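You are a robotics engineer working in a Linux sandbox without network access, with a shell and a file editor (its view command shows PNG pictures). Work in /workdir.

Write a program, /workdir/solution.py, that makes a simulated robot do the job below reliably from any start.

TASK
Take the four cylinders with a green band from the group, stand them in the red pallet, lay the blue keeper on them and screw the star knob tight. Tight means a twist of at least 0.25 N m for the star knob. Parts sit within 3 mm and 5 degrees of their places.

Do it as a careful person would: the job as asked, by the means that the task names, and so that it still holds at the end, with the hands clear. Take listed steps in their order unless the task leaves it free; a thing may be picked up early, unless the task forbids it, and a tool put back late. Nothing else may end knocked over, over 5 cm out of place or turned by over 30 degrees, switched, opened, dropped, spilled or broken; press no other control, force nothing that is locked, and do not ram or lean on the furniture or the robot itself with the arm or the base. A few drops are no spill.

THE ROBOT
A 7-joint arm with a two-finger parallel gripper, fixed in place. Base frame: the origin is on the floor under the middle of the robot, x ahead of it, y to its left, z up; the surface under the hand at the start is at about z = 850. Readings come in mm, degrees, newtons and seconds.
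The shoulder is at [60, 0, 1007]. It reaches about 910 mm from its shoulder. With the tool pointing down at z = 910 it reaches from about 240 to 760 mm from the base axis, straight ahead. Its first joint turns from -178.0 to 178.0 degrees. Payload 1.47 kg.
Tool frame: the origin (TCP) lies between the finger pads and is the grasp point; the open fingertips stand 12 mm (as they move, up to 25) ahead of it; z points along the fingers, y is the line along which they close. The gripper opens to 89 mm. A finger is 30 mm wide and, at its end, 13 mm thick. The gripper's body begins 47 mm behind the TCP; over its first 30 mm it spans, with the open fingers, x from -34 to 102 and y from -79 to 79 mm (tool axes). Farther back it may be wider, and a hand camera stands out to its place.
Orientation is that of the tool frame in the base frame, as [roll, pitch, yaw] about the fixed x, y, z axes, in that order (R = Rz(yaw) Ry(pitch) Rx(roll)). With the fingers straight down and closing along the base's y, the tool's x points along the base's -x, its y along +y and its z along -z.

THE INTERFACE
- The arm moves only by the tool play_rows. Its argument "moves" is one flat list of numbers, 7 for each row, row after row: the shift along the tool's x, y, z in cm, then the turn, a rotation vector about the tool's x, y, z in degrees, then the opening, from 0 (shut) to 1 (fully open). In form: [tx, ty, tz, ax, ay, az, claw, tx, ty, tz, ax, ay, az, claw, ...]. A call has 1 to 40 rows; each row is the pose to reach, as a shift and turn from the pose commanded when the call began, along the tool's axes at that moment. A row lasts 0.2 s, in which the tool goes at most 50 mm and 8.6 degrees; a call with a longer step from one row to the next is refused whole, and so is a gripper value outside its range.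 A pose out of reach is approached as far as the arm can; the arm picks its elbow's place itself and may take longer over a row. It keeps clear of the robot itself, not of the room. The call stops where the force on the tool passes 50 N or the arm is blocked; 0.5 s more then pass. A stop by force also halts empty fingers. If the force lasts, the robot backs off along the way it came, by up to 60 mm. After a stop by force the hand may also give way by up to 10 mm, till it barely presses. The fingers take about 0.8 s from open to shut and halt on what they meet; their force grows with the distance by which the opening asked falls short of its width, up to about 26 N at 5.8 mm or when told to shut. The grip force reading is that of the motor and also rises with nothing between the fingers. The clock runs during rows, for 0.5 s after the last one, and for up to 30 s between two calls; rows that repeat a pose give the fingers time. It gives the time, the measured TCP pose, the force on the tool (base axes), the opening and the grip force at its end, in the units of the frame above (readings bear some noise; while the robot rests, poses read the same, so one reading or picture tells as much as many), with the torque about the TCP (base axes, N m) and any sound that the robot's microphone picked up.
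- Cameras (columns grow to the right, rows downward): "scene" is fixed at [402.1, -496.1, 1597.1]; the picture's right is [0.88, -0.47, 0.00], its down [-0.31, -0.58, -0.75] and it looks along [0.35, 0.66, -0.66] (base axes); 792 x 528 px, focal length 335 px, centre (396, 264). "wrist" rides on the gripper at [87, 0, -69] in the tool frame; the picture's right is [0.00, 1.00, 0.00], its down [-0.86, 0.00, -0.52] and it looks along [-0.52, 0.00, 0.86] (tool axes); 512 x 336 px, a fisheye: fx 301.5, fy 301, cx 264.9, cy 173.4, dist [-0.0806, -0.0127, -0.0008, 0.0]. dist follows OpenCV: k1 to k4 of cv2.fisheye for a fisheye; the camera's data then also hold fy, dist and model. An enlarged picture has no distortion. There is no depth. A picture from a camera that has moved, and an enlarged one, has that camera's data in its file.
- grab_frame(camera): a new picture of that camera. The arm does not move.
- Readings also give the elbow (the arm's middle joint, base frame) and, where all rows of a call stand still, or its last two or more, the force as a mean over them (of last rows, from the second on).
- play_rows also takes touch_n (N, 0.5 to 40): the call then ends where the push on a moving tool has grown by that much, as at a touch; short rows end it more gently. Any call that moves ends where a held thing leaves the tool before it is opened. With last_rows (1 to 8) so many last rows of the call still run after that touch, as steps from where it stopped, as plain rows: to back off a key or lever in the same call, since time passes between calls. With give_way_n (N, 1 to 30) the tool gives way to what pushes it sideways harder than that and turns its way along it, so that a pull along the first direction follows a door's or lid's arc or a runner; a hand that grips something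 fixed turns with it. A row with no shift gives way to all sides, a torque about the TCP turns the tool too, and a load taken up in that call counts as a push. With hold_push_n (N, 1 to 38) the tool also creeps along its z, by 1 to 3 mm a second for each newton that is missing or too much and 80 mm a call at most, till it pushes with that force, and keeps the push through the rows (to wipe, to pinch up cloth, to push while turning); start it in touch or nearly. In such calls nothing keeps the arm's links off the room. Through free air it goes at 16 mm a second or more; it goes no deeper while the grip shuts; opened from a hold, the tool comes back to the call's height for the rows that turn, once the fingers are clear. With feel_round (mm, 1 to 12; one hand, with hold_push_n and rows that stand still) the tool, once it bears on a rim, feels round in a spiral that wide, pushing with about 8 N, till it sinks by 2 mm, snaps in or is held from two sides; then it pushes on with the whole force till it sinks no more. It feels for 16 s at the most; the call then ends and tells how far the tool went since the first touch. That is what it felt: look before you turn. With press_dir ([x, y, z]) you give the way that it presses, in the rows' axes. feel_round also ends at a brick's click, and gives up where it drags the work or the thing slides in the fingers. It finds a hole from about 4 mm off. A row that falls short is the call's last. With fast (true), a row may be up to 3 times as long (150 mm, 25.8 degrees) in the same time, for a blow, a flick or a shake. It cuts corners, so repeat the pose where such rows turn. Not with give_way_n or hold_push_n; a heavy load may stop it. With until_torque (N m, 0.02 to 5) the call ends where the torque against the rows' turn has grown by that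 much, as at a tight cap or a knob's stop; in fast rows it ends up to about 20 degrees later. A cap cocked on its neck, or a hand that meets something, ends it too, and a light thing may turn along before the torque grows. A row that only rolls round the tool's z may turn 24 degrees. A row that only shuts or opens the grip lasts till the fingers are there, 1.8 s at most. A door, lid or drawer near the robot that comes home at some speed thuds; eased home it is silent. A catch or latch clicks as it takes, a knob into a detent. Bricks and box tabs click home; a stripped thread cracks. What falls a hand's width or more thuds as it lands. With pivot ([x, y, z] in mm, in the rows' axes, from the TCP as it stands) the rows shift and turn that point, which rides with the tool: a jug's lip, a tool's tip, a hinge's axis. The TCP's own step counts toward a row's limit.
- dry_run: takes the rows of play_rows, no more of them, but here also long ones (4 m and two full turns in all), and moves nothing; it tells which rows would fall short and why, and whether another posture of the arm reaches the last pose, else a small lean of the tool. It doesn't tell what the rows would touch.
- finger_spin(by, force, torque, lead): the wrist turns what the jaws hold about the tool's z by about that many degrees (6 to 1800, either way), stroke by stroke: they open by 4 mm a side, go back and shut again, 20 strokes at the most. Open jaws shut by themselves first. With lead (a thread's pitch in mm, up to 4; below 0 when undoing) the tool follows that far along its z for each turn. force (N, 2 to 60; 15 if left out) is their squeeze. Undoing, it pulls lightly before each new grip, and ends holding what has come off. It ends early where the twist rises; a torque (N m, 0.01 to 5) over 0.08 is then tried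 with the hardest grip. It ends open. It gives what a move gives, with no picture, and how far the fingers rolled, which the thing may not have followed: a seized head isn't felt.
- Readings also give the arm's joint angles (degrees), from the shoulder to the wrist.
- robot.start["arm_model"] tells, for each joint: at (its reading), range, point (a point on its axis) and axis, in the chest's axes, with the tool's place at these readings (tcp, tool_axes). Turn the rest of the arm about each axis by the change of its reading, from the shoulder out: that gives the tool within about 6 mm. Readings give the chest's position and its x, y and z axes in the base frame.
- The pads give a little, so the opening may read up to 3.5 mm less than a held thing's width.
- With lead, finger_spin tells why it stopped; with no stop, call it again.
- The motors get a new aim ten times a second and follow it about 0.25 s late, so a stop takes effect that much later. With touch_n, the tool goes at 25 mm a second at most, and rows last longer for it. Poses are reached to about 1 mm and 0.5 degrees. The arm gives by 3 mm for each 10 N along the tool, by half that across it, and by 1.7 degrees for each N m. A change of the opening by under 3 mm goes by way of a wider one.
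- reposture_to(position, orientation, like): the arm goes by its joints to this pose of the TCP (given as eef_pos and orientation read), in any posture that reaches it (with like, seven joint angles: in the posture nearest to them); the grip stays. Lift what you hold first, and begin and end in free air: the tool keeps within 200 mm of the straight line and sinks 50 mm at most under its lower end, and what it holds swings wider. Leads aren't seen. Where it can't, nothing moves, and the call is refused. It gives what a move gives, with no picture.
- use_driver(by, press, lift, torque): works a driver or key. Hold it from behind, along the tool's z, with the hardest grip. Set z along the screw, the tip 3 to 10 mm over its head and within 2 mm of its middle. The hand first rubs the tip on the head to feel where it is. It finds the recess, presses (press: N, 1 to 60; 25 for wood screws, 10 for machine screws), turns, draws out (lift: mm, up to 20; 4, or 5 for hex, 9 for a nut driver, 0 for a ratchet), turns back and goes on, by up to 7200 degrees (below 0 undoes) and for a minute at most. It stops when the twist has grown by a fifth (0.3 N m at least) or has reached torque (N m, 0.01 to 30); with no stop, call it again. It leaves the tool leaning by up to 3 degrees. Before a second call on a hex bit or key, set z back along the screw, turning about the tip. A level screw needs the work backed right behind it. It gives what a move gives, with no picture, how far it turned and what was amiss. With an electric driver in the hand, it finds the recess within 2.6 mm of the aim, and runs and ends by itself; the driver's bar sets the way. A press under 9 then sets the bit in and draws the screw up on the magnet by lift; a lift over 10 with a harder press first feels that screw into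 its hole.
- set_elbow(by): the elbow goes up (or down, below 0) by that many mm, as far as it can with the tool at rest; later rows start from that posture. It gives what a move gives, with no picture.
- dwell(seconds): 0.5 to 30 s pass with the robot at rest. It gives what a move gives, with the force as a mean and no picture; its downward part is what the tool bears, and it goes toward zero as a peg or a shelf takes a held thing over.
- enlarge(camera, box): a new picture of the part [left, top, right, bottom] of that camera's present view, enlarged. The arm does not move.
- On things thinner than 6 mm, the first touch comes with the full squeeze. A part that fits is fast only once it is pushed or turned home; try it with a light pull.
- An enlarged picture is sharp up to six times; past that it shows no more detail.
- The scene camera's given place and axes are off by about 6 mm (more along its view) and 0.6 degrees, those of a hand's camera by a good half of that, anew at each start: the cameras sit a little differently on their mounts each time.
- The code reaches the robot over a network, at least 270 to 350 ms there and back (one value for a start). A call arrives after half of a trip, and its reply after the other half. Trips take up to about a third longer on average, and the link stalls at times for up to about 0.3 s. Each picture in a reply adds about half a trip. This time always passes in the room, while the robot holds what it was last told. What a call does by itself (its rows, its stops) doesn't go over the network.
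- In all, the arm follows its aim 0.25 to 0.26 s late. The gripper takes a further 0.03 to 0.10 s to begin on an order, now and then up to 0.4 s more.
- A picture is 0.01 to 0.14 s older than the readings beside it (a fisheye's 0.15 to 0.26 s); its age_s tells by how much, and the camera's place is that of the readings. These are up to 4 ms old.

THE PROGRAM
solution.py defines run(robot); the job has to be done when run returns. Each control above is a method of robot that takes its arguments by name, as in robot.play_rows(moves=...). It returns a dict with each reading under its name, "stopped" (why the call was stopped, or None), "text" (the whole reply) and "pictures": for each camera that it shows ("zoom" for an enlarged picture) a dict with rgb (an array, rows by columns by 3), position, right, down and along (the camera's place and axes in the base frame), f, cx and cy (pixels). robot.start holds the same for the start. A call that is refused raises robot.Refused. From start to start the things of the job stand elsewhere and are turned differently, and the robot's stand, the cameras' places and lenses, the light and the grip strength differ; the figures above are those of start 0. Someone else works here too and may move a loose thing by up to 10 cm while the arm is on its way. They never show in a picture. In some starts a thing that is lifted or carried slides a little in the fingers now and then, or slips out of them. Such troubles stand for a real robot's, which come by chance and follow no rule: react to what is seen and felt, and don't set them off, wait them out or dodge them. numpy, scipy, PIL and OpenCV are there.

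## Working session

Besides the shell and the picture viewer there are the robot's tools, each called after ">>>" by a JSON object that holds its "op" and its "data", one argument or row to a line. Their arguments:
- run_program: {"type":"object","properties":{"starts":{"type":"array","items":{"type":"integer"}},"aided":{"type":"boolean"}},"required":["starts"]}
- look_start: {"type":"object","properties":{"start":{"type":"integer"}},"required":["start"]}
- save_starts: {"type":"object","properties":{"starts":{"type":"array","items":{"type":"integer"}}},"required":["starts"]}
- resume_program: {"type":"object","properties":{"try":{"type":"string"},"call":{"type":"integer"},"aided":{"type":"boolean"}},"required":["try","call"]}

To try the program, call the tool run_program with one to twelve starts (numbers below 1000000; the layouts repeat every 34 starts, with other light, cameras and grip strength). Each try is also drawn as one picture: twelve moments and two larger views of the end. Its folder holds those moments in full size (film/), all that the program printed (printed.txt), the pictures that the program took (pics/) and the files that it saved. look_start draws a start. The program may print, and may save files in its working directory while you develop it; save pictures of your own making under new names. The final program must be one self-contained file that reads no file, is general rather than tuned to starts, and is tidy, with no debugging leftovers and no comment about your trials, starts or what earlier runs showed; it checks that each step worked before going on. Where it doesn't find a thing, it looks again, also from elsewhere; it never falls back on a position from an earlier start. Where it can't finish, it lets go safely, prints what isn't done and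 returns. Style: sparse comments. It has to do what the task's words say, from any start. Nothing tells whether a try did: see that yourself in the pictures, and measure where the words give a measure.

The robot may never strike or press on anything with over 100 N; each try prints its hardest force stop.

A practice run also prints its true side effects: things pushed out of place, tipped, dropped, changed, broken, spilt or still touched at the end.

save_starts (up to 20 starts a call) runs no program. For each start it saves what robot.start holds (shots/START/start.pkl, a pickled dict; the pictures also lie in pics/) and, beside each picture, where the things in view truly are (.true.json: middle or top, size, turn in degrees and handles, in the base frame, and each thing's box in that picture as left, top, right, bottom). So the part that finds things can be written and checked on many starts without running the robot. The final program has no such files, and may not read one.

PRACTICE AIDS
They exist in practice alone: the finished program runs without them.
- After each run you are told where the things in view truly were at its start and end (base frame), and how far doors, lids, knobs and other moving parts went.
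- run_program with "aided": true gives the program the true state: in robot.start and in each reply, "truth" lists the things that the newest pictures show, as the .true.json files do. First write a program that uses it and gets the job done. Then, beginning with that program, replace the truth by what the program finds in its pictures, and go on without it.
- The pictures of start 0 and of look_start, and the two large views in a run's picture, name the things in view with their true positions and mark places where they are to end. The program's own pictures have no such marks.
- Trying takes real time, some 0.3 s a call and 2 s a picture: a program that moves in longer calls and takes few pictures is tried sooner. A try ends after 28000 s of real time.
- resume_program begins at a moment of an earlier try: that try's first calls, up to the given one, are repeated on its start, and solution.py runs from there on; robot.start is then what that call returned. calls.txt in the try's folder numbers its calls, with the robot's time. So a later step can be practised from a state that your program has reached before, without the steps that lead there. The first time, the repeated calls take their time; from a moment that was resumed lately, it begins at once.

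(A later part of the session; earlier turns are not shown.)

>>> {"op": "run_program", "data": {
  "starts": [300,301,302,303,304,305,306,307,308,309,310,311]
}}

```text
start 300: the program ran to its end; ended at 1154 s after 451 calls; force stops 0; side effects: none; picture: runs/042_start300/film.png
truly, at the start (base frame, mm): transfer pallet middle [254.0, 428.0, 936.0], turned -30.0 degrees; banded cylinder middle [349.0, 720.0, 909.0], turned 125.0 degrees; banded cylinder middle [468.0, 467.0, 909.0], turned -31.0 degrees; banded cylinder middle [370.0, 542.0, 909.0], turned 123.0 degrees; banded cylinder middle [297.0, 623.0, 909.0], turned 17.0 degrees; keeper cross middle [537.0, 313.0, 874.0], turned -55.0 degrees; star knob middle [652.0, 246.0, 869.0], turned 61.0 degrees; keeper tray middle [558.0, 285.0, 857.0], turned -55.0 degrees
truly, at the end (base frame, mm): transfer pallet middle [254.0, 428.0, 936.0], turned -30.0 degrees; banded cylinder middle [270.0, 367.0, 921.0], turned -70.0 degrees; banded cylinder middle [238.0, 490.0, 921.0], turned -11.0 degrees; banded cylinder middle [315.0, 444.0, 921.0], turned 83.0 degrees; banded cylinder middle [192.0, 411.0, 921.0], turned -103.0 degrees; keeper cross middle [253.0, 428.0, 988.0], turned -30.0 degrees; star knob middle [254.0, 428.0, 1023.0], turned -106.0 degrees
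Setback: the banded cylinder has slipped.
Done: four cylinders and the keeper are on the pallet, and the knob is tight.

start 301: the program ran to its end; ended at 1246 s after 460 calls; force stops 0; side effects: none; picture: runs/042_start301/film.png
truly, at the start (base frame, mm): transfer pallet middle [164.0, 313.0, 936.0], turned 9.0 degrees; banded cylinder middle [339.0, 727.0, 909.0], turned -67.0 degrees; banded cylinder middle [208.0, 603.0, 909.0], turned -107.0 degrees; banded cylinder middle [431.0, 373.0, 909.0], turned 89.0 degrees; banded cylinder middle [338.0, 516.0, 909.0], turned 172.0 degrees; keeper cross middle [375.0, 110.0, 873.0], turned 177.0 degrees; star knob middle [582.0, 245.0, 865.0], turned -148.0 degrees; black cylinder middle [490.0, 443.0, 909.0], turned 66.0 degrees; black cylinder middle [488.0, 517.0, 909.0], turned 29.0 degrees; black cylinder middle [484.0, 590.0, 909.0], turned -8.0 degrees; black cylinder middle [564.0, 443.0, 909.0], turned 103.0 degrees
truly, at the end (base frame, mm): transfer pallet middle [164.0, 313.0, 936.0], turned 9.0 degrees; banded cylinder middle [126.0, 262.0, 921.0], turned 64.0 degrees; banded cylinder middle [214.0, 276.0, 921.0], turned 82.0 degrees; banded cylinder middle [200.0, 365.0, 921.0], turned 59.0 degrees; banded cylinder middle [112.0, 350.0, 921.0], turned -86.0 degrees; keeper cross middle [163.0, 313.0, 988.0], turned -171.0 degrees; star knob middle [164.0, 313.0, 1023.0], turned -106.0 degrees
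Setback: the banded cylinder has slipped.
Setback: the pallet was not found.
Done: four cylinders and the keeper are on the pallet, and the knob is tight.

start 302: the program ran to its end; ended at 1051 s after 404 calls; force stops 0; side effects: none; picture: runs/042_start302/film.png
truly, at the start (base frame, mm): transfer pallet middle [208.0, 327.0, 936.0], turned 42.0 degrees; banded cylinder middle [398.0, 616.0, 909.0], turned 25.0 degrees; banded cylinder middle [595.0, 257.0, 909.0], turned 25.0 degrees; banded cylinder middle [304.0, 582.0, 909.0], turned -168.0 degrees; banded cylinder middle [395.0, 438.0, 909.0], turned 145.0 degrees; keeper cross middle [362.0, 84.0, 872.0], turned 93.0 degrees; star knob middle [492.0, 178.0, 869.0], turned -142.0 degrees; keeper tray middle [519.0, 110.0, 857.0], turned -46.0 degrees
truly, at the end (base frame, mm): transfer pallet middle [208.0, 327.0, 936.0], turned 42.0 degrees; banded cylinder middle [205.0, 264.0, 921.0], turned 33.0 degrees; banded cylinder middle [271.0, 323.0, 921.0], turned -25.0 degrees; banded cylinder middle [145.0, 331.0, 921.0], turned -17.0 degrees; banded cylinder middle [213.0, 390.0, 921.0], turned 136.0 degrees; keeper cross middle [208.0, 327.0, 988.0], turned 131.0 degrees; star knob middle [208.0, 327.0, 1023.0], turned 133.0 degrees
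Setback: the banded cylinder is no longer where it was.
Done: four cylinders and the keeper are on the pallet, and the knob is tight.

start 303: the program ran to its end; ended at 1037 s after 384 calls; force stops 0; side effects: none; picture: runs/042_start303/film.png
truly, at the start (base frame, mm): transfer pallet middle [194.0, 323.0, 936.0], turned -172.0 degrees; banded cylinder middle [245.0, 595.0, 909.0], turned 122.0 degrees; banded cylinder middle [258.0, 501.0, 909.0], turned 148.0 degrees; banded cylinder middle [370.0, 631.0, 909.0], turned 66.0 degrees; banded cylinder middle [504.0, 330.0, 909.0], turned -126.0 degrees; keeper cross middle [497.0, 126.0, 873.0], turned -71.0 degrees; star knob middle [691.0, 96.0, 865.0], turned 157.0 degrees; black cylinder middle [490.0, 443.0, 909.0], turned 66.0 degrees; keeper tray middle [408.0, 117.0, 857.0], turned -60.0 degrees; black cylinder middle [488.0, 516.0, 909.0], turned 29.0 degrees
truly, at the end (base frame, mm): transfer pallet middle [194.0, 323.0, 936.0], turned -172.0 degrees; banded cylinder middle [245.0, 285.0, 921.0], turned 52.0 degrees; banded cylinder middle [232.0, 373.0, 921.0], turned -172.0 degrees; banded cylinder middle [156.0, 273.0, 921.0], turned 85.0 degrees; banded cylinder middle [144.0, 360.0, 921.0], turned -76.0 degrees; keeper cross middle [194.0, 323.0, 988.0], turned -82.0 degrees; star knob middle [194.0, 323.0, 1023.0], turned 14.0 degrees
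Setback: the banded cylinder is no longer where it was.
Done: four cylinders and the keeper are on the pallet, and the knob is tight.

start 304: the program ran to its end; ended at 973 s after 369 calls; force stops 0; side effects: none; picture: runs/042_start304/film.png
truly, at the start (base frame, mm): transfer pallet middle [304.0, 312.0, 936.0], turned -35.0 degrees; banded cylinder middle [333.0, 625.0, 909.0], turned 128.0 degrees; banded cylinder middle [531.0, 292.0, 909.0], turned -39.0 degrees; banded cylinder middle [458.0, 501.0, 909.0], turned 166.0 degrees; banded cylinder middle [384.0, 570.0, 909.0], turned -106.0 degrees; keeper cross middle [421.0, 80.0, 873.0], turned 39.0 degrees; star knob middle [639.0, 233.0, 865.0], turned -74.0 degrees; black cylinder middle [560.0, 372.0, 909.0], turned 66.0 degrees; black cylinder middle [634.0, 372.0, 909.0], turned 103.0 degrees; black cylinder middle [559.0, 446.0, 909.0], turned 29.0 degrees; black cylinder middle [631.0, 447.0, 909.0], turned 140.0 degrees; black cylinder middle [555.0, 519.0, 909.0], turned -8.0 degrees; keeper tray middle [544.0, 41.0, 857.0], turned -52.0 degrees; black cylinder middle [554.0, 595.0, 909.0], turned -45.0 degrees
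truly, at the end (base frame, mm): transfer pallet middle [304.0, 312.0, 936.0], turned -35.0 degrees; banded cylinder middle [240.0, 302.0, 921.0], turned 123.0 degrees; banded cylinder middle [367.0, 323.0, 921.0], turned -95.0 degrees; banded cylinder middle [292.0, 375.0, 921.0], turned 123.0 degrees; banded cylinder middle [314.0, 250.0, 921.0], turned 54.0 degrees; keeper cross middle [303.0, 313.0, 988.0], turned 54.0 degrees; star knob middle [304.0, 312.0, 1023.0], turned -5.0 degrees
Done: four cylinders and the keeper are on the pallet, and the knob is tight.

start 305: the program ran to its end; ended at 982 s after 369 calls; force stops 0; side effects: none; picture: runs/042_start305/film.png
truly, at the start (base frame, mm): transfer pallet middle [178.0, 340.0, 936.0], turned 91.0 degrees; banded cylinder middle [250.0, 676.0, 909.0], turned -120.0 degrees; banded cylinder middle [532.0, 358.0, 909.0], turned -71.0 degrees; banded cylinder middle [387.0, 417.0, 909.0], turned 148.0 degrees; banded cylinder middle [357.0, 485.0, 909.0], turned -132.0 degrees; keeper cross middle [449.0, 35.0, 873.0], turned 151.0 degrees; star knob middle [538.0, 144.0, 869.0], turned 79.0 degrees; black cylinder middle [490.0, 443.0, 909.0], turned 66.0 degrees; black cylinder middle [488.0, 517.0, 909.0], turned 29.0 degrees; black cylinder middle [484.0, 590.0, 909.0], turned -8.0 degrees; black cylinder middle [564.0, 443.0, 909.0], turned 103.0 degrees; black cylinder middle [560.0, 517.0, 909.0], turned 140.0 degrees; black cylinder middle [484.0, 666.0, 909.0], turned -45.0 degrees
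truly, at the end (base frame, mm): transfer pallet middle [178.0, 340.0, 936.0], turned 91.0 degrees; banded cylinder middle [133.0, 295.0, 921.0], turned -110.0 degrees; banded cylinder middle [223.0, 294.0, 921.0], turned 159.0 degrees; banded cylinder middle [222.0, 385.0, 921.0], turned 138.0 degrees; banded cylinder middle [132.0, 383.0, 921.0], turned -12.0 degrees; keeper cross middle [178.0, 339.0, 988.0], turned -179.0 degrees; star knob middle [178.0, 340.0, 1023.0], turned -166.0 degrees
Done: four cylinders and the keeper are on the pallet, and the knob is tight.

start 306: the program ran to its end; ended at 1030 s after 404 calls; force stops 0; side effects: none; picture: runs/042_start306/film.png
truly, at the start (base frame, mm): transfer pallet middle [186.0, 324.0, 936.0], turned 77.0 degrees; banded cylinder middle [324.0, 483.0, 909.0], turned 151.0 degrees; banded cylinder middle [544.0, 306.0, 909.0], turned 142.0 degrees; banded cylinder middle [363.0, 696.0, 909.0], turned 90.0 degrees; banded cylinder middle [184.0, 574.0, 909.0], turned -93.0 degrees; keeper cross middle [403.0, 110.0, 874.0], turned -20.0 degrees; star knob middle [549.0, 102.0, 869.0], turned -30.0 degrees; black cylinder middle [490.0, 443.0, 909.0], turned 66.0 degrees; black cylinder middle [488.0, 516.0, 909.0], turned 29.0 degrees; black cylinder middle [564.0, 443.0, 909.0], turned 103.0 degrees; black cylinder middle [560.0, 517.0, 909.0], turned 140.0 degrees; black cylinder middle [485.0, 589.0, 909.0], turned -8.0 degrees; keeper tray middle [436.0, 98.0, 857.0], turned -20.0 degrees; black cylinder middle [484.0, 666.0, 909.0], turned -45.0 degrees
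truly, at the end (base frame, mm): transfer pallet middle [186.0, 324.0, 936.0], turned 77.0 degrees; banded cylinder middle [239.0, 358.0, 921.0], turned -170.0 degrees; banded cylinder middle [152.0, 378.0, 921.0], turned -148.0 degrees; banded cylinder middle [220.0, 270.0, 921.0], turned 91.0 degrees; banded cylinder middle [131.0, 292.0, 921.0], turned -4.0 degrees; keeper cross middle [186.0, 324.0, 988.0], turned -14.0 degrees; star knob middle [186.0, 324.0, 1023.0], turned 77.0 degrees
Setback: the star knob has left the fingers.
Done: four cylinders and the keeper are on the pallet, and the knob is tight.

start 307: the program ran to its end; ended at 990 s after 358 calls; force stops 0; side effects: none; picture: runs/042_start307/film.png
truly, at the start (base frame, mm): transfer pallet middle [193.0, 303.0, 936.0], turned 124.0 degrees; banded cylinder middle [199.0, 616.0, 909.0], turned 163.0 degrees; banded cylinder middle [308.0, 452.0, 909.0], turned 119.0 degrees; banded cylinder middle [549.0, 353.0, 909.0], turned -140.0 degrees; banded cylinder middle [387.0, 568.0, 909.0], turned 128.0 degrees; keeper cross middle [468.0, 29.0, 873.0], turned 78.0 degrees; star knob middle [587.0, 293.0, 865.0], turned -169.0 degrees; black cylinder middle [490.0, 443.0, 909.0], turned 66.0 degrees; black cylinder middle [488.0, 516.0, 909.0], turned 29.0 degrees; black cylinder middle [485.0, 589.0, 909.0], turned -8.0 degrees; black cylinder middle [564.0, 443.0, 909.0], turned 103.0 degrees; black cylinder middle [560.0, 517.0, 909.0], turned 140.0 degrees; black cylinder middle [484.0, 666.0, 909.0], turned -45.0 degrees
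truly, at the end (base frame, mm): transfer pallet middle [193.0, 303.0, 936.0], turned 124.0 degrees; banded cylinder middle [130.0, 315.0, 921.0], turned -98.0 degrees; banded cylinder middle [205.0, 364.0, 921.0], turned -171.0 degrees; banded cylinder middle [255.0, 290.0, 921.0], turned 149.0 degrees; banded cylinder middle [180.0, 240.0, 921.0], turned -113.0 degrees; keeper cross middle [192.0, 302.0, 988.0], turned 123.0 degrees; star knob middle [193.0, 303.0, 1023.0], turned -47.0 degrees
Done: four cylinders and the keeper are on the pallet, and the knob is tight.

start 308: the program ran to its end; ended at 1177 s after 464 calls; force stops 0; side effects: none; picture: runs/042_start308/film.png
truly, at the start (base frame, mm): transfer pallet middle [134.0, 344.0, 936.0], turned 76.0 degrees; banded cylinder middle [337.0, 660.0, 909.0], turned 108.0 degrees; banded cylinder middle [401.0, 495.0, 909.0], turned -24.0 degrees; banded cylinder middle [332.0, 283.0, 909.0], turned 34.0 degrees; banded cylinder middle [408.0, 361.0, 909.0], turned 69.0 degrees; keeper cross middle [551.0, -24.0, 872.0], turned -145.0 degrees; star knob middle [354.0, 167.0, 865.0], turned 48.0 degrees; black cylinder middle [525.0, 407.0, 909.0], turned 66.0 degrees; keeper tray middle [550.0, 120.0, 857.0], turned -62.0 degrees; black cylinder middle [523.0, 481.0, 909.0], turned 29.0 degrees; black cylinder middle [599.0, 407.0, 909.0], turned 103.0 degrees
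truly, at the end (base frame, mm): transfer pallet middle [134.0, 344.0, 936.0], turned 76.0 degrees; banded cylinder middle [79.0, 312.0, 921.0], turned -77.0 degrees; banded cylinder middle [188.0, 375.0, 921.0], turned -44.0 degrees; banded cylinder middle [165.0, 289.0, 921.0], turned -116.0 degrees; banded cylinder middle [102.0, 398.0, 921.0], turned 99.0 degrees; keeper cross middle [133.0, 344.0, 988.0], turned -15.0 degrees; star knob middle [134.0, 344.0, 1023.0], turned -156.0 degrees; black cylinder middle [525.0, 407.0, 909.0], turned 66.0 degrees; black cylinder middle [523.0, 481.0, 909.0], turned 29.0 degrees; black cylinder middle [520.0, 554.0, 909.0], turned -8.0 degrees
Setback: the banded cylinder has slipped.
Done: four cylinders and the keeper are on the pallet, and the knob is tight.

start 309: the program ran to its end; ended at 996 s after 365 calls; force stops 0; side effects: none; picture: runs/042_start309/film.png
truly, at the start (base frame, mm): transfer pallet middle [150.0, 611.0, 936.0], turned -114.0 degrees; banded cylinder middle [342.0, 392.0, 909.0], turned -100.0 degrees; banded cylinder middle [283.0, 714.0, 909.0], turned 158.0 degrees; banded cylinder middle [260.0, 471.0, 909.0], turned 52.0 degrees; banded cylinder middle [573.0, 367.0, 909.0], turned 156.0 degrees; keeper cross middle [332.0, 228.0, 872.0], turned 44.0 degrees; star knob middle [618.0, 166.0, 865.0], turned 111.0 degrees; black cylinder middle [490.0, 514.0, 909.0], turned 66.0 degrees; keeper tray middle [472.0, 221.0, 857.0], turned -47.0 degrees
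truly, at the end (base frame, mm): transfer pallet middle [150.0, 611.0, 936.0], turned -114.0 degrees; banded cylinder middle [208.0, 634.0, 921.0], turned -161.0 degrees; banded cylinder middle [174.0, 551.0, 921.0], turned 159.0 degrees; banded cylinder middle [128.0, 671.0, 921.0], turned 113.0 degrees; banded cylinder middle [90.0, 587.0, 921.0], turned 26.0 degrees; keeper cross middle [150.0, 611.0, 988.0], turned -24.0 degrees; star knob middle [150.0, 611.0, 1023.0], turned -95.0 degrees
Done: four cylinders and the keeper are on the pallet, and the knob is tight.

start 310: the program ran to its end; ended at 943 s after 356 calls; force stops 0; side effects: none; picture: runs/042_start310/film.png
truly, at the start (base frame, mm): transfer pallet middle [264.0, 272.0, 936.0], turned 138.0 degrees; banded cylinder middle [443.0, 509.0, 909.0], turned -70.0 degrees; banded cylinder middle [499.0, 293.0, 909.0], turned 99.0 degrees; banded cylinder middle [399.0, 366.0, 909.0], turned -48.0 degrees; banded cylinder middle [277.0, 523.0, 909.0], turned -47.0 degrees; keeper cross middle [492.0, 41.0, 874.0], turned -57.0 degrees; star knob middle [634.0, 221.0, 865.0], turned -112.0 degrees; keeper tray middle [510.0, 11.0, 857.0], turned -57.0 degrees
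truly, at the end (base frame, mm): transfer pallet middle [264.0, 272.0, 936.0], turned 138.0 degrees; banded cylinder middle [268.0, 209.0, 921.0], turned 169.0 degrees; banded cylinder middle [327.0, 276.0, 921.0], turned 49.0 degrees; banded cylinder middle [259.0, 337.0, 921.0], turned -48.0 degrees; banded cylinder middle [201.0, 269.0, 921.0], turned 34.0 degrees; keeper cross middle [264.0, 272.0, 988.0], turned -41.0 degrees; star knob middle [264.0, 272.0, 1023.0], turned -5.0 degrees
Done: four cylinders and the keeper are on the pallet, and the knob is tight.

start 311: the program ran to its end; ended at 1034 s after 357 calls; force stops 0; side effects: none; picture: runs/042_start311/film.png
truly, at the start (base frame, mm): transfer pallet middle [260.0, 256.0, 936.0], turned 151.0 degrees; banded cylinder middle [330.0, 563.0, 909.0], turned -174.0 degrees; banded cylinder middle [481.0, 322.0, 909.0], turned -24.0 degrees; banded cylinder middle [433.0, 578.0, 909.0], turned 148.0 degrees; banded cylinder middle [325.0, 453.0, 909.0], turned 18.0 degrees; keeper cross middle [497.0, 0.0, 873.0], turned 55.0 degrees; star knob middle [718.0, 163.0, 865.0], turned -125.0 degrees
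truly, at the end (base frame, mm): transfer pallet middle [260.0, 256.0, 936.0], turned 151.0 degrees; banded cylinder middle [276.0, 195.0, 921.0], turned 54.0 degrees; banded cylinder middle [242.0, 316.0, 921.0], turned 36.0 degrees; banded cylinder middle [199.0, 239.0, 921.0], turned 58.0 degrees; banded cylinder middle [320.0, 273.0, 921.0], turned -33.0 degrees; keeper cross middle [259.0, 256.0, 988.0], turned 61.0 degrees; star knob middle [260.0, 256.0, 1023.0], turned -65.0 degrees
Done: four cylinders and the keeper are on the pallet, and the knob is tight.
```

View /workdir/runs/042_start306/film.png

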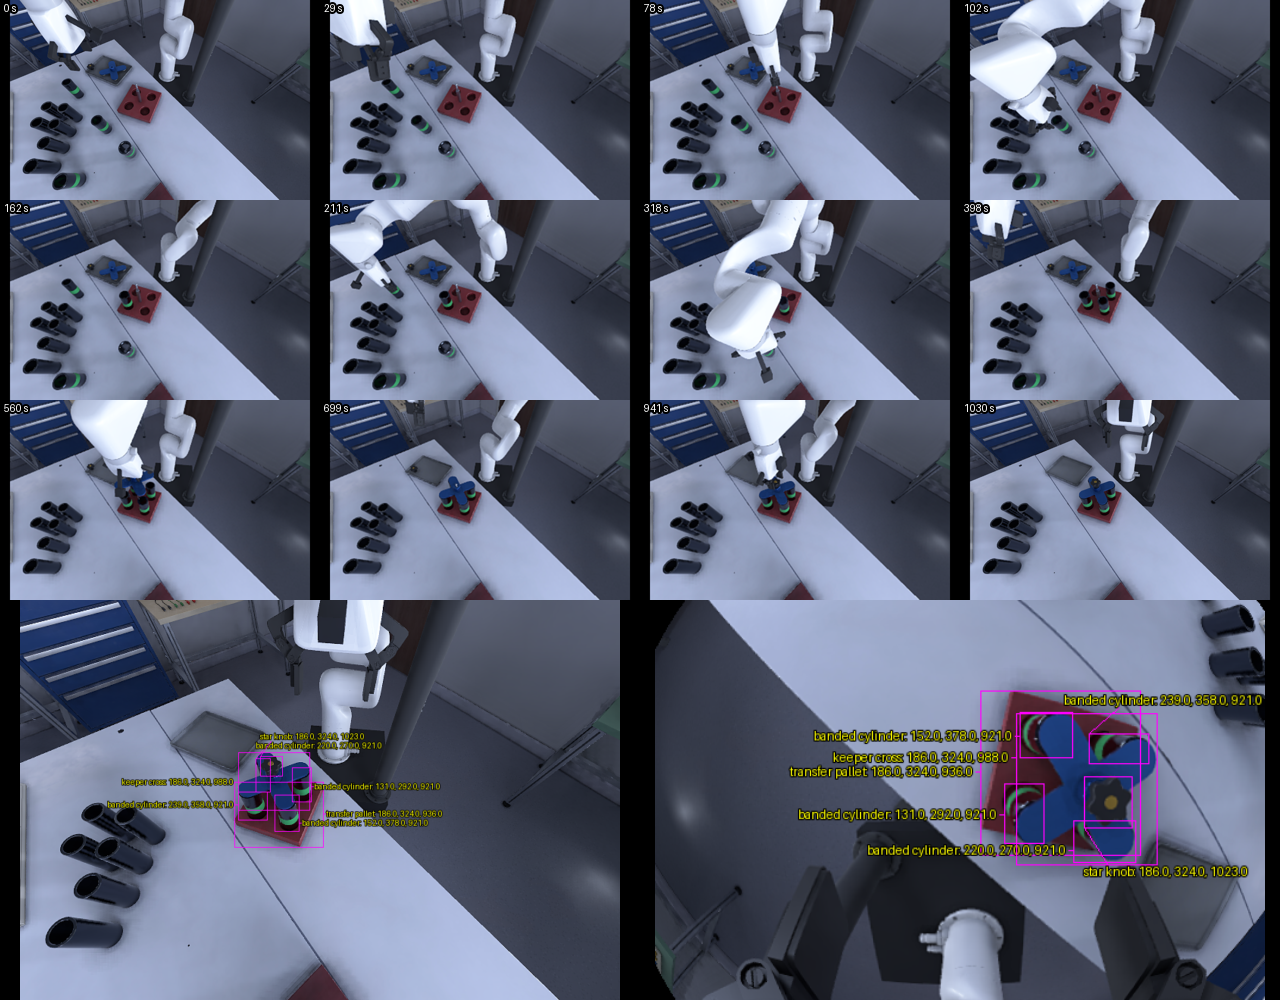

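```bash
cd /workdir && ls runs/042_start306 && for s in 300 301 302 303 304 305 306 307 308 309 310 311; do echo "== $s"; grep finger_spin runs/042_start$s/calls.txt | tail -3 | cut -c1-260; done
```

```text
calls.txt
film
film.png
pics
printed.txt
solution.py
== 300
424 1080.8 s finger_spin
427 1101.7 s finger_spin
428 1114.1 s finger_spin
== 301
435 1180.0 s finger_spin
436 1192.5 s finger_spin
437 1204.9 s finger_spin
== 302
377 977.7 s finger_spin
380 998.6 s finger_spin
381 1010.9 s finger_spin
== 303
357 967.3 s finger_spin
360 987.9 s finger_spin
361 1000.2 s finger_spin
== 304
342 901.9 s finger_spin
345 922.4 s finger_spin
346 934.6 s finger_spin
== 305
342 909.1 s finger_spin
345 930.0 s finger_spin
346 942.3 s finger_spin
== 306
377 957.4 s finger_spin
380 980.3 s finger_spin
381 992.0 s finger_spin
== 307
331 915.2 s finger_spin
334 936.0 s finger_spin
335 948.7 s finger_spin
== 308
436 1102.9 s finger_spin
439 1123.8 s finger_spin
440 1136.2 s finger_spin
== 309
338 922.8 s finger_spin
341 944.0 s finger_spin
342 956.5 s finger_spin
== 310
329 873.6 s finger_spin
332 894.4 s finger_spin
333 906.6 s finger_spin
== 311
330 959.0 s finger_spin
333 979.9 s finger_spin
334 992.3 s finger_spin
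```

>>> {"op": "run_program", "data": {
  "starts": [312,313,314,315,316,317,318,319,320,321,322,323]
}}

```text
start 312: the program ran to its end; ended at 1132 s after 445 calls; force stops 0; side effects: none; picture: runs/043_start312/film.png
truly, at the start (base frame, mm): transfer pallet middle [192.0, 398.0, 936.0], turned 105.0 degrees; banded cylinder middle [-7.0, 744.0, 909.0], turned 146.0 degrees; banded cylinder middle [112.0, 634.0, 909.0], turned 133.0 degrees; banded cylinder middle [372.0, 352.0, 909.0], turned -116.0 degrees; banded cylinder middle [166.0, 554.0, 909.0], turned 161.0 degrees; keeper cross middle [448.0, 613.0, 872.0], turned -133.0 degrees; star knob middle [557.0, 399.0, 865.0], turned 97.0 degrees
truly, at the end (base frame, mm): transfer pallet middle [192.0, 398.0, 936.0], turned 105.0 degrees; banded cylinder middle [159.0, 343.0, 921.0], turned -153.0 degrees; banded cylinder middle [246.0, 366.0, 921.0], turned 3.0 degrees; banded cylinder middle [137.0, 429.0, 921.0], turned -56.0 degrees; banded cylinder middle [224.0, 453.0, 921.0], turned 71.0 degrees; keeper cross middle [192.0, 398.0, 988.0], turned -165.0 degrees; star knob middle [192.0, 398.0, 1023.0], turned -166.0 degrees
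Setback: the banded cylinder is no longer where it was.
Done: four cylinders and the keeper are on the pallet, and the knob is tight.

start 313: the program ran to its end; ended at 947 s after 366 calls; force stops 0; side effects: none; picture: runs/043_start313/film.png
truly, at the start (base frame, mm): transfer pallet middle [207.0, 319.0, 936.0], turned 112.0 degrees; banded cylinder middle [379.0, 664.0, 909.0], turned -28.0 degrees; banded cylinder middle [345.0, 527.0, 909.0], turned -24.0 degrees; banded cylinder middle [434.0, 438.0, 909.0], turned 26.0 degrees; banded cylinder middle [258.0, 644.0, 909.0], turned -167.0 degrees; keeper cross middle [590.0, 335.0, 872.0], turned 76.0 degrees; star knob middle [466.0, 135.0, 865.0], turned 71.0 degrees; black cylinder middle [490.0, 514.0, 909.0], turned 66.0 degrees; black cylinder middle [488.0, 587.0, 909.0], turned 29.0 degrees
truly, at the end (base frame, mm): transfer pallet middle [207.0, 319.0, 936.0], turned 112.0 degrees; banded cylinder middle [181.0, 260.0, 921.0], turned 29.0 degrees; banded cylinder middle [265.0, 293.0, 921.0], turned -96.0 degrees; banded cylinder middle [232.0, 378.0, 921.0], turned 6.0 degrees; banded cylinder middle [149.0, 344.0, 921.0], turned 153.0 degrees; keeper cross middle [207.0, 319.0, 988.0], turned 21.0 degrees; star knob middle [207.0, 319.0, 1023.0], turned -175.0 degrees
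Done: four cylinders and the keeper are on the pallet, and the knob is tight.

start 314: the program ran to its end; ended at 1036 s after 406 calls; force stops 0; side effects: none; picture: runs/043_start314/film.png
truly, at the start (base frame, mm): transfer pallet middle [299.0, 201.0, 936.0], turned 67.0 degrees; banded cylinder middle [270.0, 483.0, 909.0], turned 21.0 degrees; banded cylinder middle [342.0, 424.0, 909.0], turned -49.0 degrees; banded cylinder middle [449.0, 336.0, 909.0], turned -77.0 degrees; banded cylinder middle [454.0, 536.0, 909.0], turned 7.0 degrees; keeper cross middle [501.0, 60.0, 874.0], turned -33.0 degrees; star knob middle [643.0, 92.0, 865.0], turned 68.0 degrees; keeper tray middle [530.0, 41.0, 857.0], turned -33.0 degrees
truly, at the end (base frame, mm): transfer pallet middle [299.0, 201.0, 936.0], turned 67.0 degrees; banded cylinder middle [323.0, 143.0, 921.0], turned -135.0 degrees; banded cylinder middle [358.0, 224.0, 921.0], turned -24.0 degrees; banded cylinder middle [275.0, 260.0, 921.0], turned 9.0 degrees; banded cylinder middle [240.0, 178.0, 921.0], turned -106.0 degrees; keeper cross middle [298.0, 202.0, 988.0], turned 67.0 degrees; star knob middle [299.0, 201.0, 1023.0], turned -135.0 degrees
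Setback: the banded cylinder has slipped.
Done: four cylinders and the keeper are on the pallet, and the knob is tight.

start 315: the program ran to its end; ended at 1032 s after 400 calls; force stops 0; side effects: none; picture: runs/043_start315/film.png
truly, at the start (base frame, mm): transfer pallet middle [271.0, 244.0, 936.0], turned -45.0 degrees; banded cylinder middle [235.0, 599.0, 909.0], turned -110.0 degrees; banded cylinder middle [282.0, 443.0, 909.0], turned -104.0 degrees; banded cylinder middle [613.0, 256.0, 909.0], turned 147.0 degrees; banded cylinder middle [332.0, 533.0, 909.0], turned -128.0 degrees; keeper cross middle [499.0, 79.0, 874.0], turned -57.0 degrees; star knob middle [392.0, 405.0, 865.0], turned -130.0 degrees
truly, at the end (base frame, mm): transfer pallet middle [271.0, 244.0, 936.0], turned -45.0 degrees; banded cylinder middle [269.0, 179.0, 921.0], turned 99.0 degrees; banded cylinder middle [271.0, 306.0, 921.0], turned -115.0 degrees; banded cylinder middle [207.0, 244.0, 921.0], turned -13.0 degrees; banded cylinder middle [335.0, 243.0, 921.0], turned 143.0 degrees; keeper cross middle [270.0, 243.0, 988.0], turned -46.0 degrees; star knob middle [271.0, 244.0, 1023.0], turned -137.0 degrees
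Setback: the banded cylinder is no longer where it was.
Done: four cylinders and the keeper are on the pallet, and the knob is tight.

start 316: the program ran to its end; ended at 1045 s after 387 calls; force stops 0; side effects: none; picture: runs/043_start316/film.png
truly, at the start (base frame, mm): transfer pallet middle [211.0, 271.0, 936.0], turned 24.0 degrees; banded cylinder middle [417.0, 525.0, 909.0], turned -156.0 degrees; banded cylinder middle [461.0, 323.0, 909.0], turned 25.0 degrees; banded cylinder middle [324.0, 570.0, 909.0], turned -120.0 degrees; banded cylinder middle [399.0, 394.0, 909.0], turned -111.0 degrees; keeper cross middle [569.0, -18.0, 872.0], turned -141.0 degrees; star knob middle [648.0, 145.0, 869.0], turned 0.0 degrees; keeper tray middle [580.0, 118.0, 857.0], turned -54.0 degrees
truly, at the end (base frame, mm): transfer pallet middle [211.0, 271.0, 936.0], turned 24.0 degrees; banded cylinder middle [187.0, 211.0, 921.0], turned 145.0 degrees; banded cylinder middle [234.0, 330.0, 921.0], turned 95.0 degrees; banded cylinder middle [269.0, 248.0, 921.0], turned -160.0 degrees; banded cylinder middle [152.0, 294.0, 921.0], turned 18.0 degrees; keeper cross middle [210.0, 272.0, 988.0], turned -66.0 degrees; star knob middle [211.0, 271.0, 1023.0], turned -177.0 degrees
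Setback: the banded cylinder is no longer where it was.
Done: four cylinders and the keeper are on the pallet, and the knob is tight.

start 317: the program ran to its end; ended at 955 s after 365 calls; force stops 0; side effects: none; picture: runs/043_start317/film.png
truly, at the start (base frame, mm): transfer pallet middle [286.0, 281.0, 936.0], turned -57.0 degrees; banded cylinder middle [294.0, 567.0, 909.0], turned 48.0 degrees; banded cylinder middle [254.0, 480.0, 909.0], turned -144.0 degrees; banded cylinder middle [396.0, 411.0, 909.0], turned -94.0 degrees; banded cylinder middle [450.0, 344.0, 909.0], turned 150.0 degrees; keeper cross middle [381.0, 46.0, 872.0], turned -79.0 degrees; star knob middle [617.0, 317.0, 865.0], turned -45.0 degrees; keeper tray middle [504.0, 105.0, 857.0], turned -42.0 degrees
truly, at the end (base frame, mm): transfer pallet middle [286.0, 281.0, 936.0], turned -57.0 degrees; banded cylinder middle [273.0, 220.0, 921.0], turned -162.0 degrees; banded cylinder middle [299.0, 343.0, 921.0], turned -154.0 degrees; banded cylinder middle [224.0, 294.0, 921.0], turned 87.0 degrees; banded cylinder middle [347.0, 268.0, 921.0], turned 49.0 degrees; keeper cross middle [286.0, 281.0, 988.0], turned -57.0 degrees; star knob middle [286.0, 281.0, 1023.0], turned 114.0 degrees
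Done: four cylinders and the keeper are on the pallet, and the knob is tight.

start 318: the program ran to its end; ended at 980 s after 360 calls; force stops 0; side effects: none; picture: runs/043_start318/film.png
truly, at the start (base frame, mm): transfer pallet middle [200.0, 393.0, 936.0], turned 150.0 degrees; banded cylinder middle [313.0, 656.0, 909.0], turned -150.0 degrees; banded cylinder middle [633.0, 370.0, 909.0], turned 140.0 degrees; banded cylinder middle [444.0, 365.0, 909.0], turned 22.0 degrees; banded cylinder middle [248.0, 598.0, 909.0], turned -130.0 degrees; keeper cross middle [364.0, 209.0, 872.0], turned 41.0 degrees; star knob middle [567.0, 156.0, 869.0], turned 44.0 degrees; keeper tray middle [521.0, 182.0, 857.0], turned -52.0 degrees
truly, at the end (base frame, mm): transfer pallet middle [200.0, 393.0, 936.0], turned 150.0 degrees; banded cylinder middle [217.0, 331.0, 921.0], turned -70.0 degrees; banded cylinder middle [138.0, 377.0, 921.0], turned 60.0 degrees; banded cylinder middle [184.0, 454.0, 921.0], turned 122.0 degrees; banded cylinder middle [261.0, 409.0, 921.0], turned -139.0 degrees; keeper cross middle [200.0, 393.0, 988.0], turned 60.0 degrees; star knob middle [200.0, 393.0, 1023.0], turned -167.0 degrees
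Done: four cylinders and the keeper are on the pallet, and the knob is tight.

start 319: the program ran to its end; ended at 1057 s after 424 calls; force stops 0; side effects: none; picture: runs/043_start319/film.png
truly, at the start (base frame, mm): transfer pallet middle [373.0, 291.0, 936.0], turned -168.0 degrees; banded cylinder middle [636.0, 489.0, 909.0], turned 95.0 degrees; banded cylinder middle [625.0, 89.0, 909.0], turned 76.0 degrees; banded cylinder middle [545.0, 268.0, 909.0], turned 61.0 degrees; banded cylinder middle [636.0, 262.0, 909.0], turned 91.0 degrees; keeper cross middle [349.0, -25.0, 874.0], turned -121.0 degrees; star knob middle [574.0, -8.0, 865.0], turned 153.0 degrees; black cylinder middle [660.0, 167.0, 909.0], turned 21.0 degrees; black cylinder middle [710.0, 220.0, 909.0], turned -16.0 degrees; keeper tray middle [386.0, 18.0, 857.0], turned -78.0 degrees; black cylinder middle [712.0, 114.0, 909.0], turned 58.0 degrees; black cylinder middle [759.0, 274.0, 909.0], turned -53.0 degrees; black cylinder middle [762.0, 169.0, 909.0], turned 95.0 degrees
truly, at the end (base frame, mm): transfer pallet middle [373.0, 291.0, 936.0], turned -168.0 degrees; banded cylinder middle [339.0, 238.0, 921.0], turned 65.0 degrees; banded cylinder middle [407.0, 344.0, 921.0], turned 86.0 degrees; banded cylinder middle [426.0, 256.0, 921.0], turned 20.0 degrees; banded cylinder middle [320.0, 325.0, 921.0], turned -87.0 degrees; keeper cross middle [373.0, 290.0, 988.0], turned 12.0 degrees; star knob middle [373.0, 291.0, 1023.0], turned -76.0 degrees
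Setback: the star knob has left the fingers.
Done: four cylinders and the keeper are on the pallet, and the knob is tight.

start 320: the program ran to its end; ended at 940 s after 363 calls; force stops 0; side effects: none; picture: runs/043_start320/film.png
truly, at the start (base frame, mm): transfer pallet middle [427.0, 135.0, 936.0], turned -15.0 degrees; banded cylinder middle [657.0, -26.0, 909.0], turned 44.0 degrees; banded cylinder middle [628.0, 80.0, 909.0], turned 75.0 degrees; banded cylinder middle [710.0, 149.0, 909.0], turned 127.0 degrees; banded cylinder middle [623.0, 174.0, 909.0], turned -164.0 degrees; keeper cross middle [628.0, -156.0, 873.0], turned -70.0 degrees; star knob middle [434.0, -417.0, 865.0], turned 48.0 degrees; keeper tray middle [548.0, -230.0, 857.0], turned -90.0 degrees; black cylinder middle [760.0, -33.0, 909.0], turned 21.0 degrees
truly, at the end (base frame, mm): transfer pallet middle [427.0, 135.0, 936.0], turned -15.0 degrees; banded cylinder middle [395.0, 190.0, 921.0], turned -167.0 degrees; banded cylinder middle [458.0, 81.0, 921.0], turned -36.0 degrees; banded cylinder middle [371.0, 103.0, 921.0], turned -121.0 degrees; banded cylinder middle [481.0, 168.0, 921.0], turned -154.0 degrees; keeper cross middle [426.0, 136.0, 988.0], turned -15.0 degrees; star knob middle [427.0, 135.0, 1023.0], turned 144.0 degrees
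Done: four cylinders and the keeper are on the pallet, and the knob is tight.

start 321: the program ran to its end; ended at 987 s after 370 calls; force stops 0; side effects: none; picture: runs/043_start321/film.png
truly, at the start (base frame, mm): transfer pallet middle [337.0, 327.0, 936.0], turned 119.0 degrees; banded cylinder middle [403.0, 578.0, 909.0], turned -93.0 degrees; banded cylinder middle [444.0, 477.0, 909.0], turned -53.0 degrees; banded cylinder middle [501.0, 441.0, 909.0], turned 133.0 degrees; banded cylinder middle [576.0, 367.0, 909.0], turned 121.0 degrees; keeper cross middle [669.0, 86.0, 872.0], turned -74.0 degrees; star knob middle [684.0, 294.0, 865.0], turned -169.0 degrees; keeper tray middle [517.0, 111.0, 857.0], turned -38.0 degrees
truly, at the end (base frame, mm): transfer pallet middle [337.0, 327.0, 936.0], turned 119.0 degrees; banded cylinder middle [318.0, 266.0, 921.0], turned -142.0 degrees; banded cylinder middle [355.0, 388.0, 921.0], turned 24.0 degrees; banded cylinder middle [397.0, 311.0, 921.0], turned 33.0 degrees; banded cylinder middle [275.0, 344.0, 921.0], turned -130.0 degrees; keeper cross middle [336.0, 327.0, 988.0], turned -61.0 degrees; star knob middle [337.0, 327.0, 1023.0], turned -68.0 degrees
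Done: four cylinders and the keeper are on the pallet, and the knob is tight.

start 322: the program ran to its end; ended at 1066 s after 410 calls; force stops 0; side effects: none; picture: runs/043_start322/film.png
truly, at the start (base frame, mm): transfer pallet middle [364.0, 112.0, 936.0], turned 115.0 degrees; banded cylinder middle [662.0, 173.0, 909.0], turned 63.0 degrees; banded cylinder middle [439.0, 272.0, 909.0], turned 174.0 degrees; banded cylinder middle [532.0, 18.0, 909.0], turned -154.0 degrees; banded cylinder middle [764.0, 295.0, 909.0], turned 107.0 degrees; keeper cross middle [359.0, -329.0, 872.0], turned 100.0 degrees; star knob middle [581.0, -168.0, 865.0], turned 171.0 degrees; black cylinder middle [660.0, -33.0, 909.0], turned 21.0 degrees; black cylinder middle [710.0, 20.0, 909.0], turned -16.0 degrees
truly, at the end (base frame, mm): transfer pallet middle [364.0, 112.0, 936.0], turned 115.0 degrees; banded cylinder middle [342.0, 52.0, 921.0], turned -7.0 degrees; banded cylinder middle [424.0, 91.0, 921.0], turned 164.0 degrees; banded cylinder middle [387.0, 171.0, 921.0], turned -134.0 degrees; banded cylinder middle [305.0, 134.0, 921.0], turned -93.0 degrees; keeper cross middle [364.0, 112.0, 988.0], turned -155.0 degrees; star knob middle [364.0, 112.0, 1023.0], turned -98.0 degrees
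Done: four cylinders and the keeper are on the pallet, and the knob is tight.

start 323: the program ran to its end; ended at 1022 s after 405 calls; force stops 0; side effects: none; picture: runs/043_start323/film.png
truly, at the start (base frame, mm): transfer pallet middle [253.0, 321.0, 936.0], turned 141.0 degrees; banded cylinder middle [164.0, 516.0, 909.0], turned 72.0 degrees; banded cylinder middle [542.0, 321.0, 909.0], turned 69.0 degrees; banded cylinder middle [369.0, 446.0, 909.0], turned -71.0 degrees; banded cylinder middle [358.0, 642.0, 909.0], turned 104.0 degrees; keeper cross middle [409.0, 145.0, 874.0], turned -5.0 degrees; star knob middle [529.0, -45.0, 865.0], turned -15.0 degrees; keeper tray middle [456.0, 177.0, 857.0], turned -43.0 degrees; black cylinder middle [490.0, 443.0, 909.0], turned 66.0 degrees
truly, at the end (base frame, mm): transfer pallet middle [253.0, 321.0, 936.0], turned 141.0 degrees; banded cylinder middle [246.0, 383.0, 921.0], turned 61.0 degrees; banded cylinder middle [190.0, 314.0, 921.0], turned -121.0 degrees; banded cylinder middle [317.0, 326.0, 921.0], turned -131.0 degrees; banded cylinder middle [260.0, 257.0, 921.0], turned -176.0 degrees; keeper cross middle [253.0, 320.0, 988.0], turned -39.0 degrees; star knob middle [253.0, 321.0, 1023.0], turned 124.0 degrees
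Setback: the banded cylinder is no longer where it was.
Done: four cylinders and the keeper are on the pallet, and the knob is tight.
```

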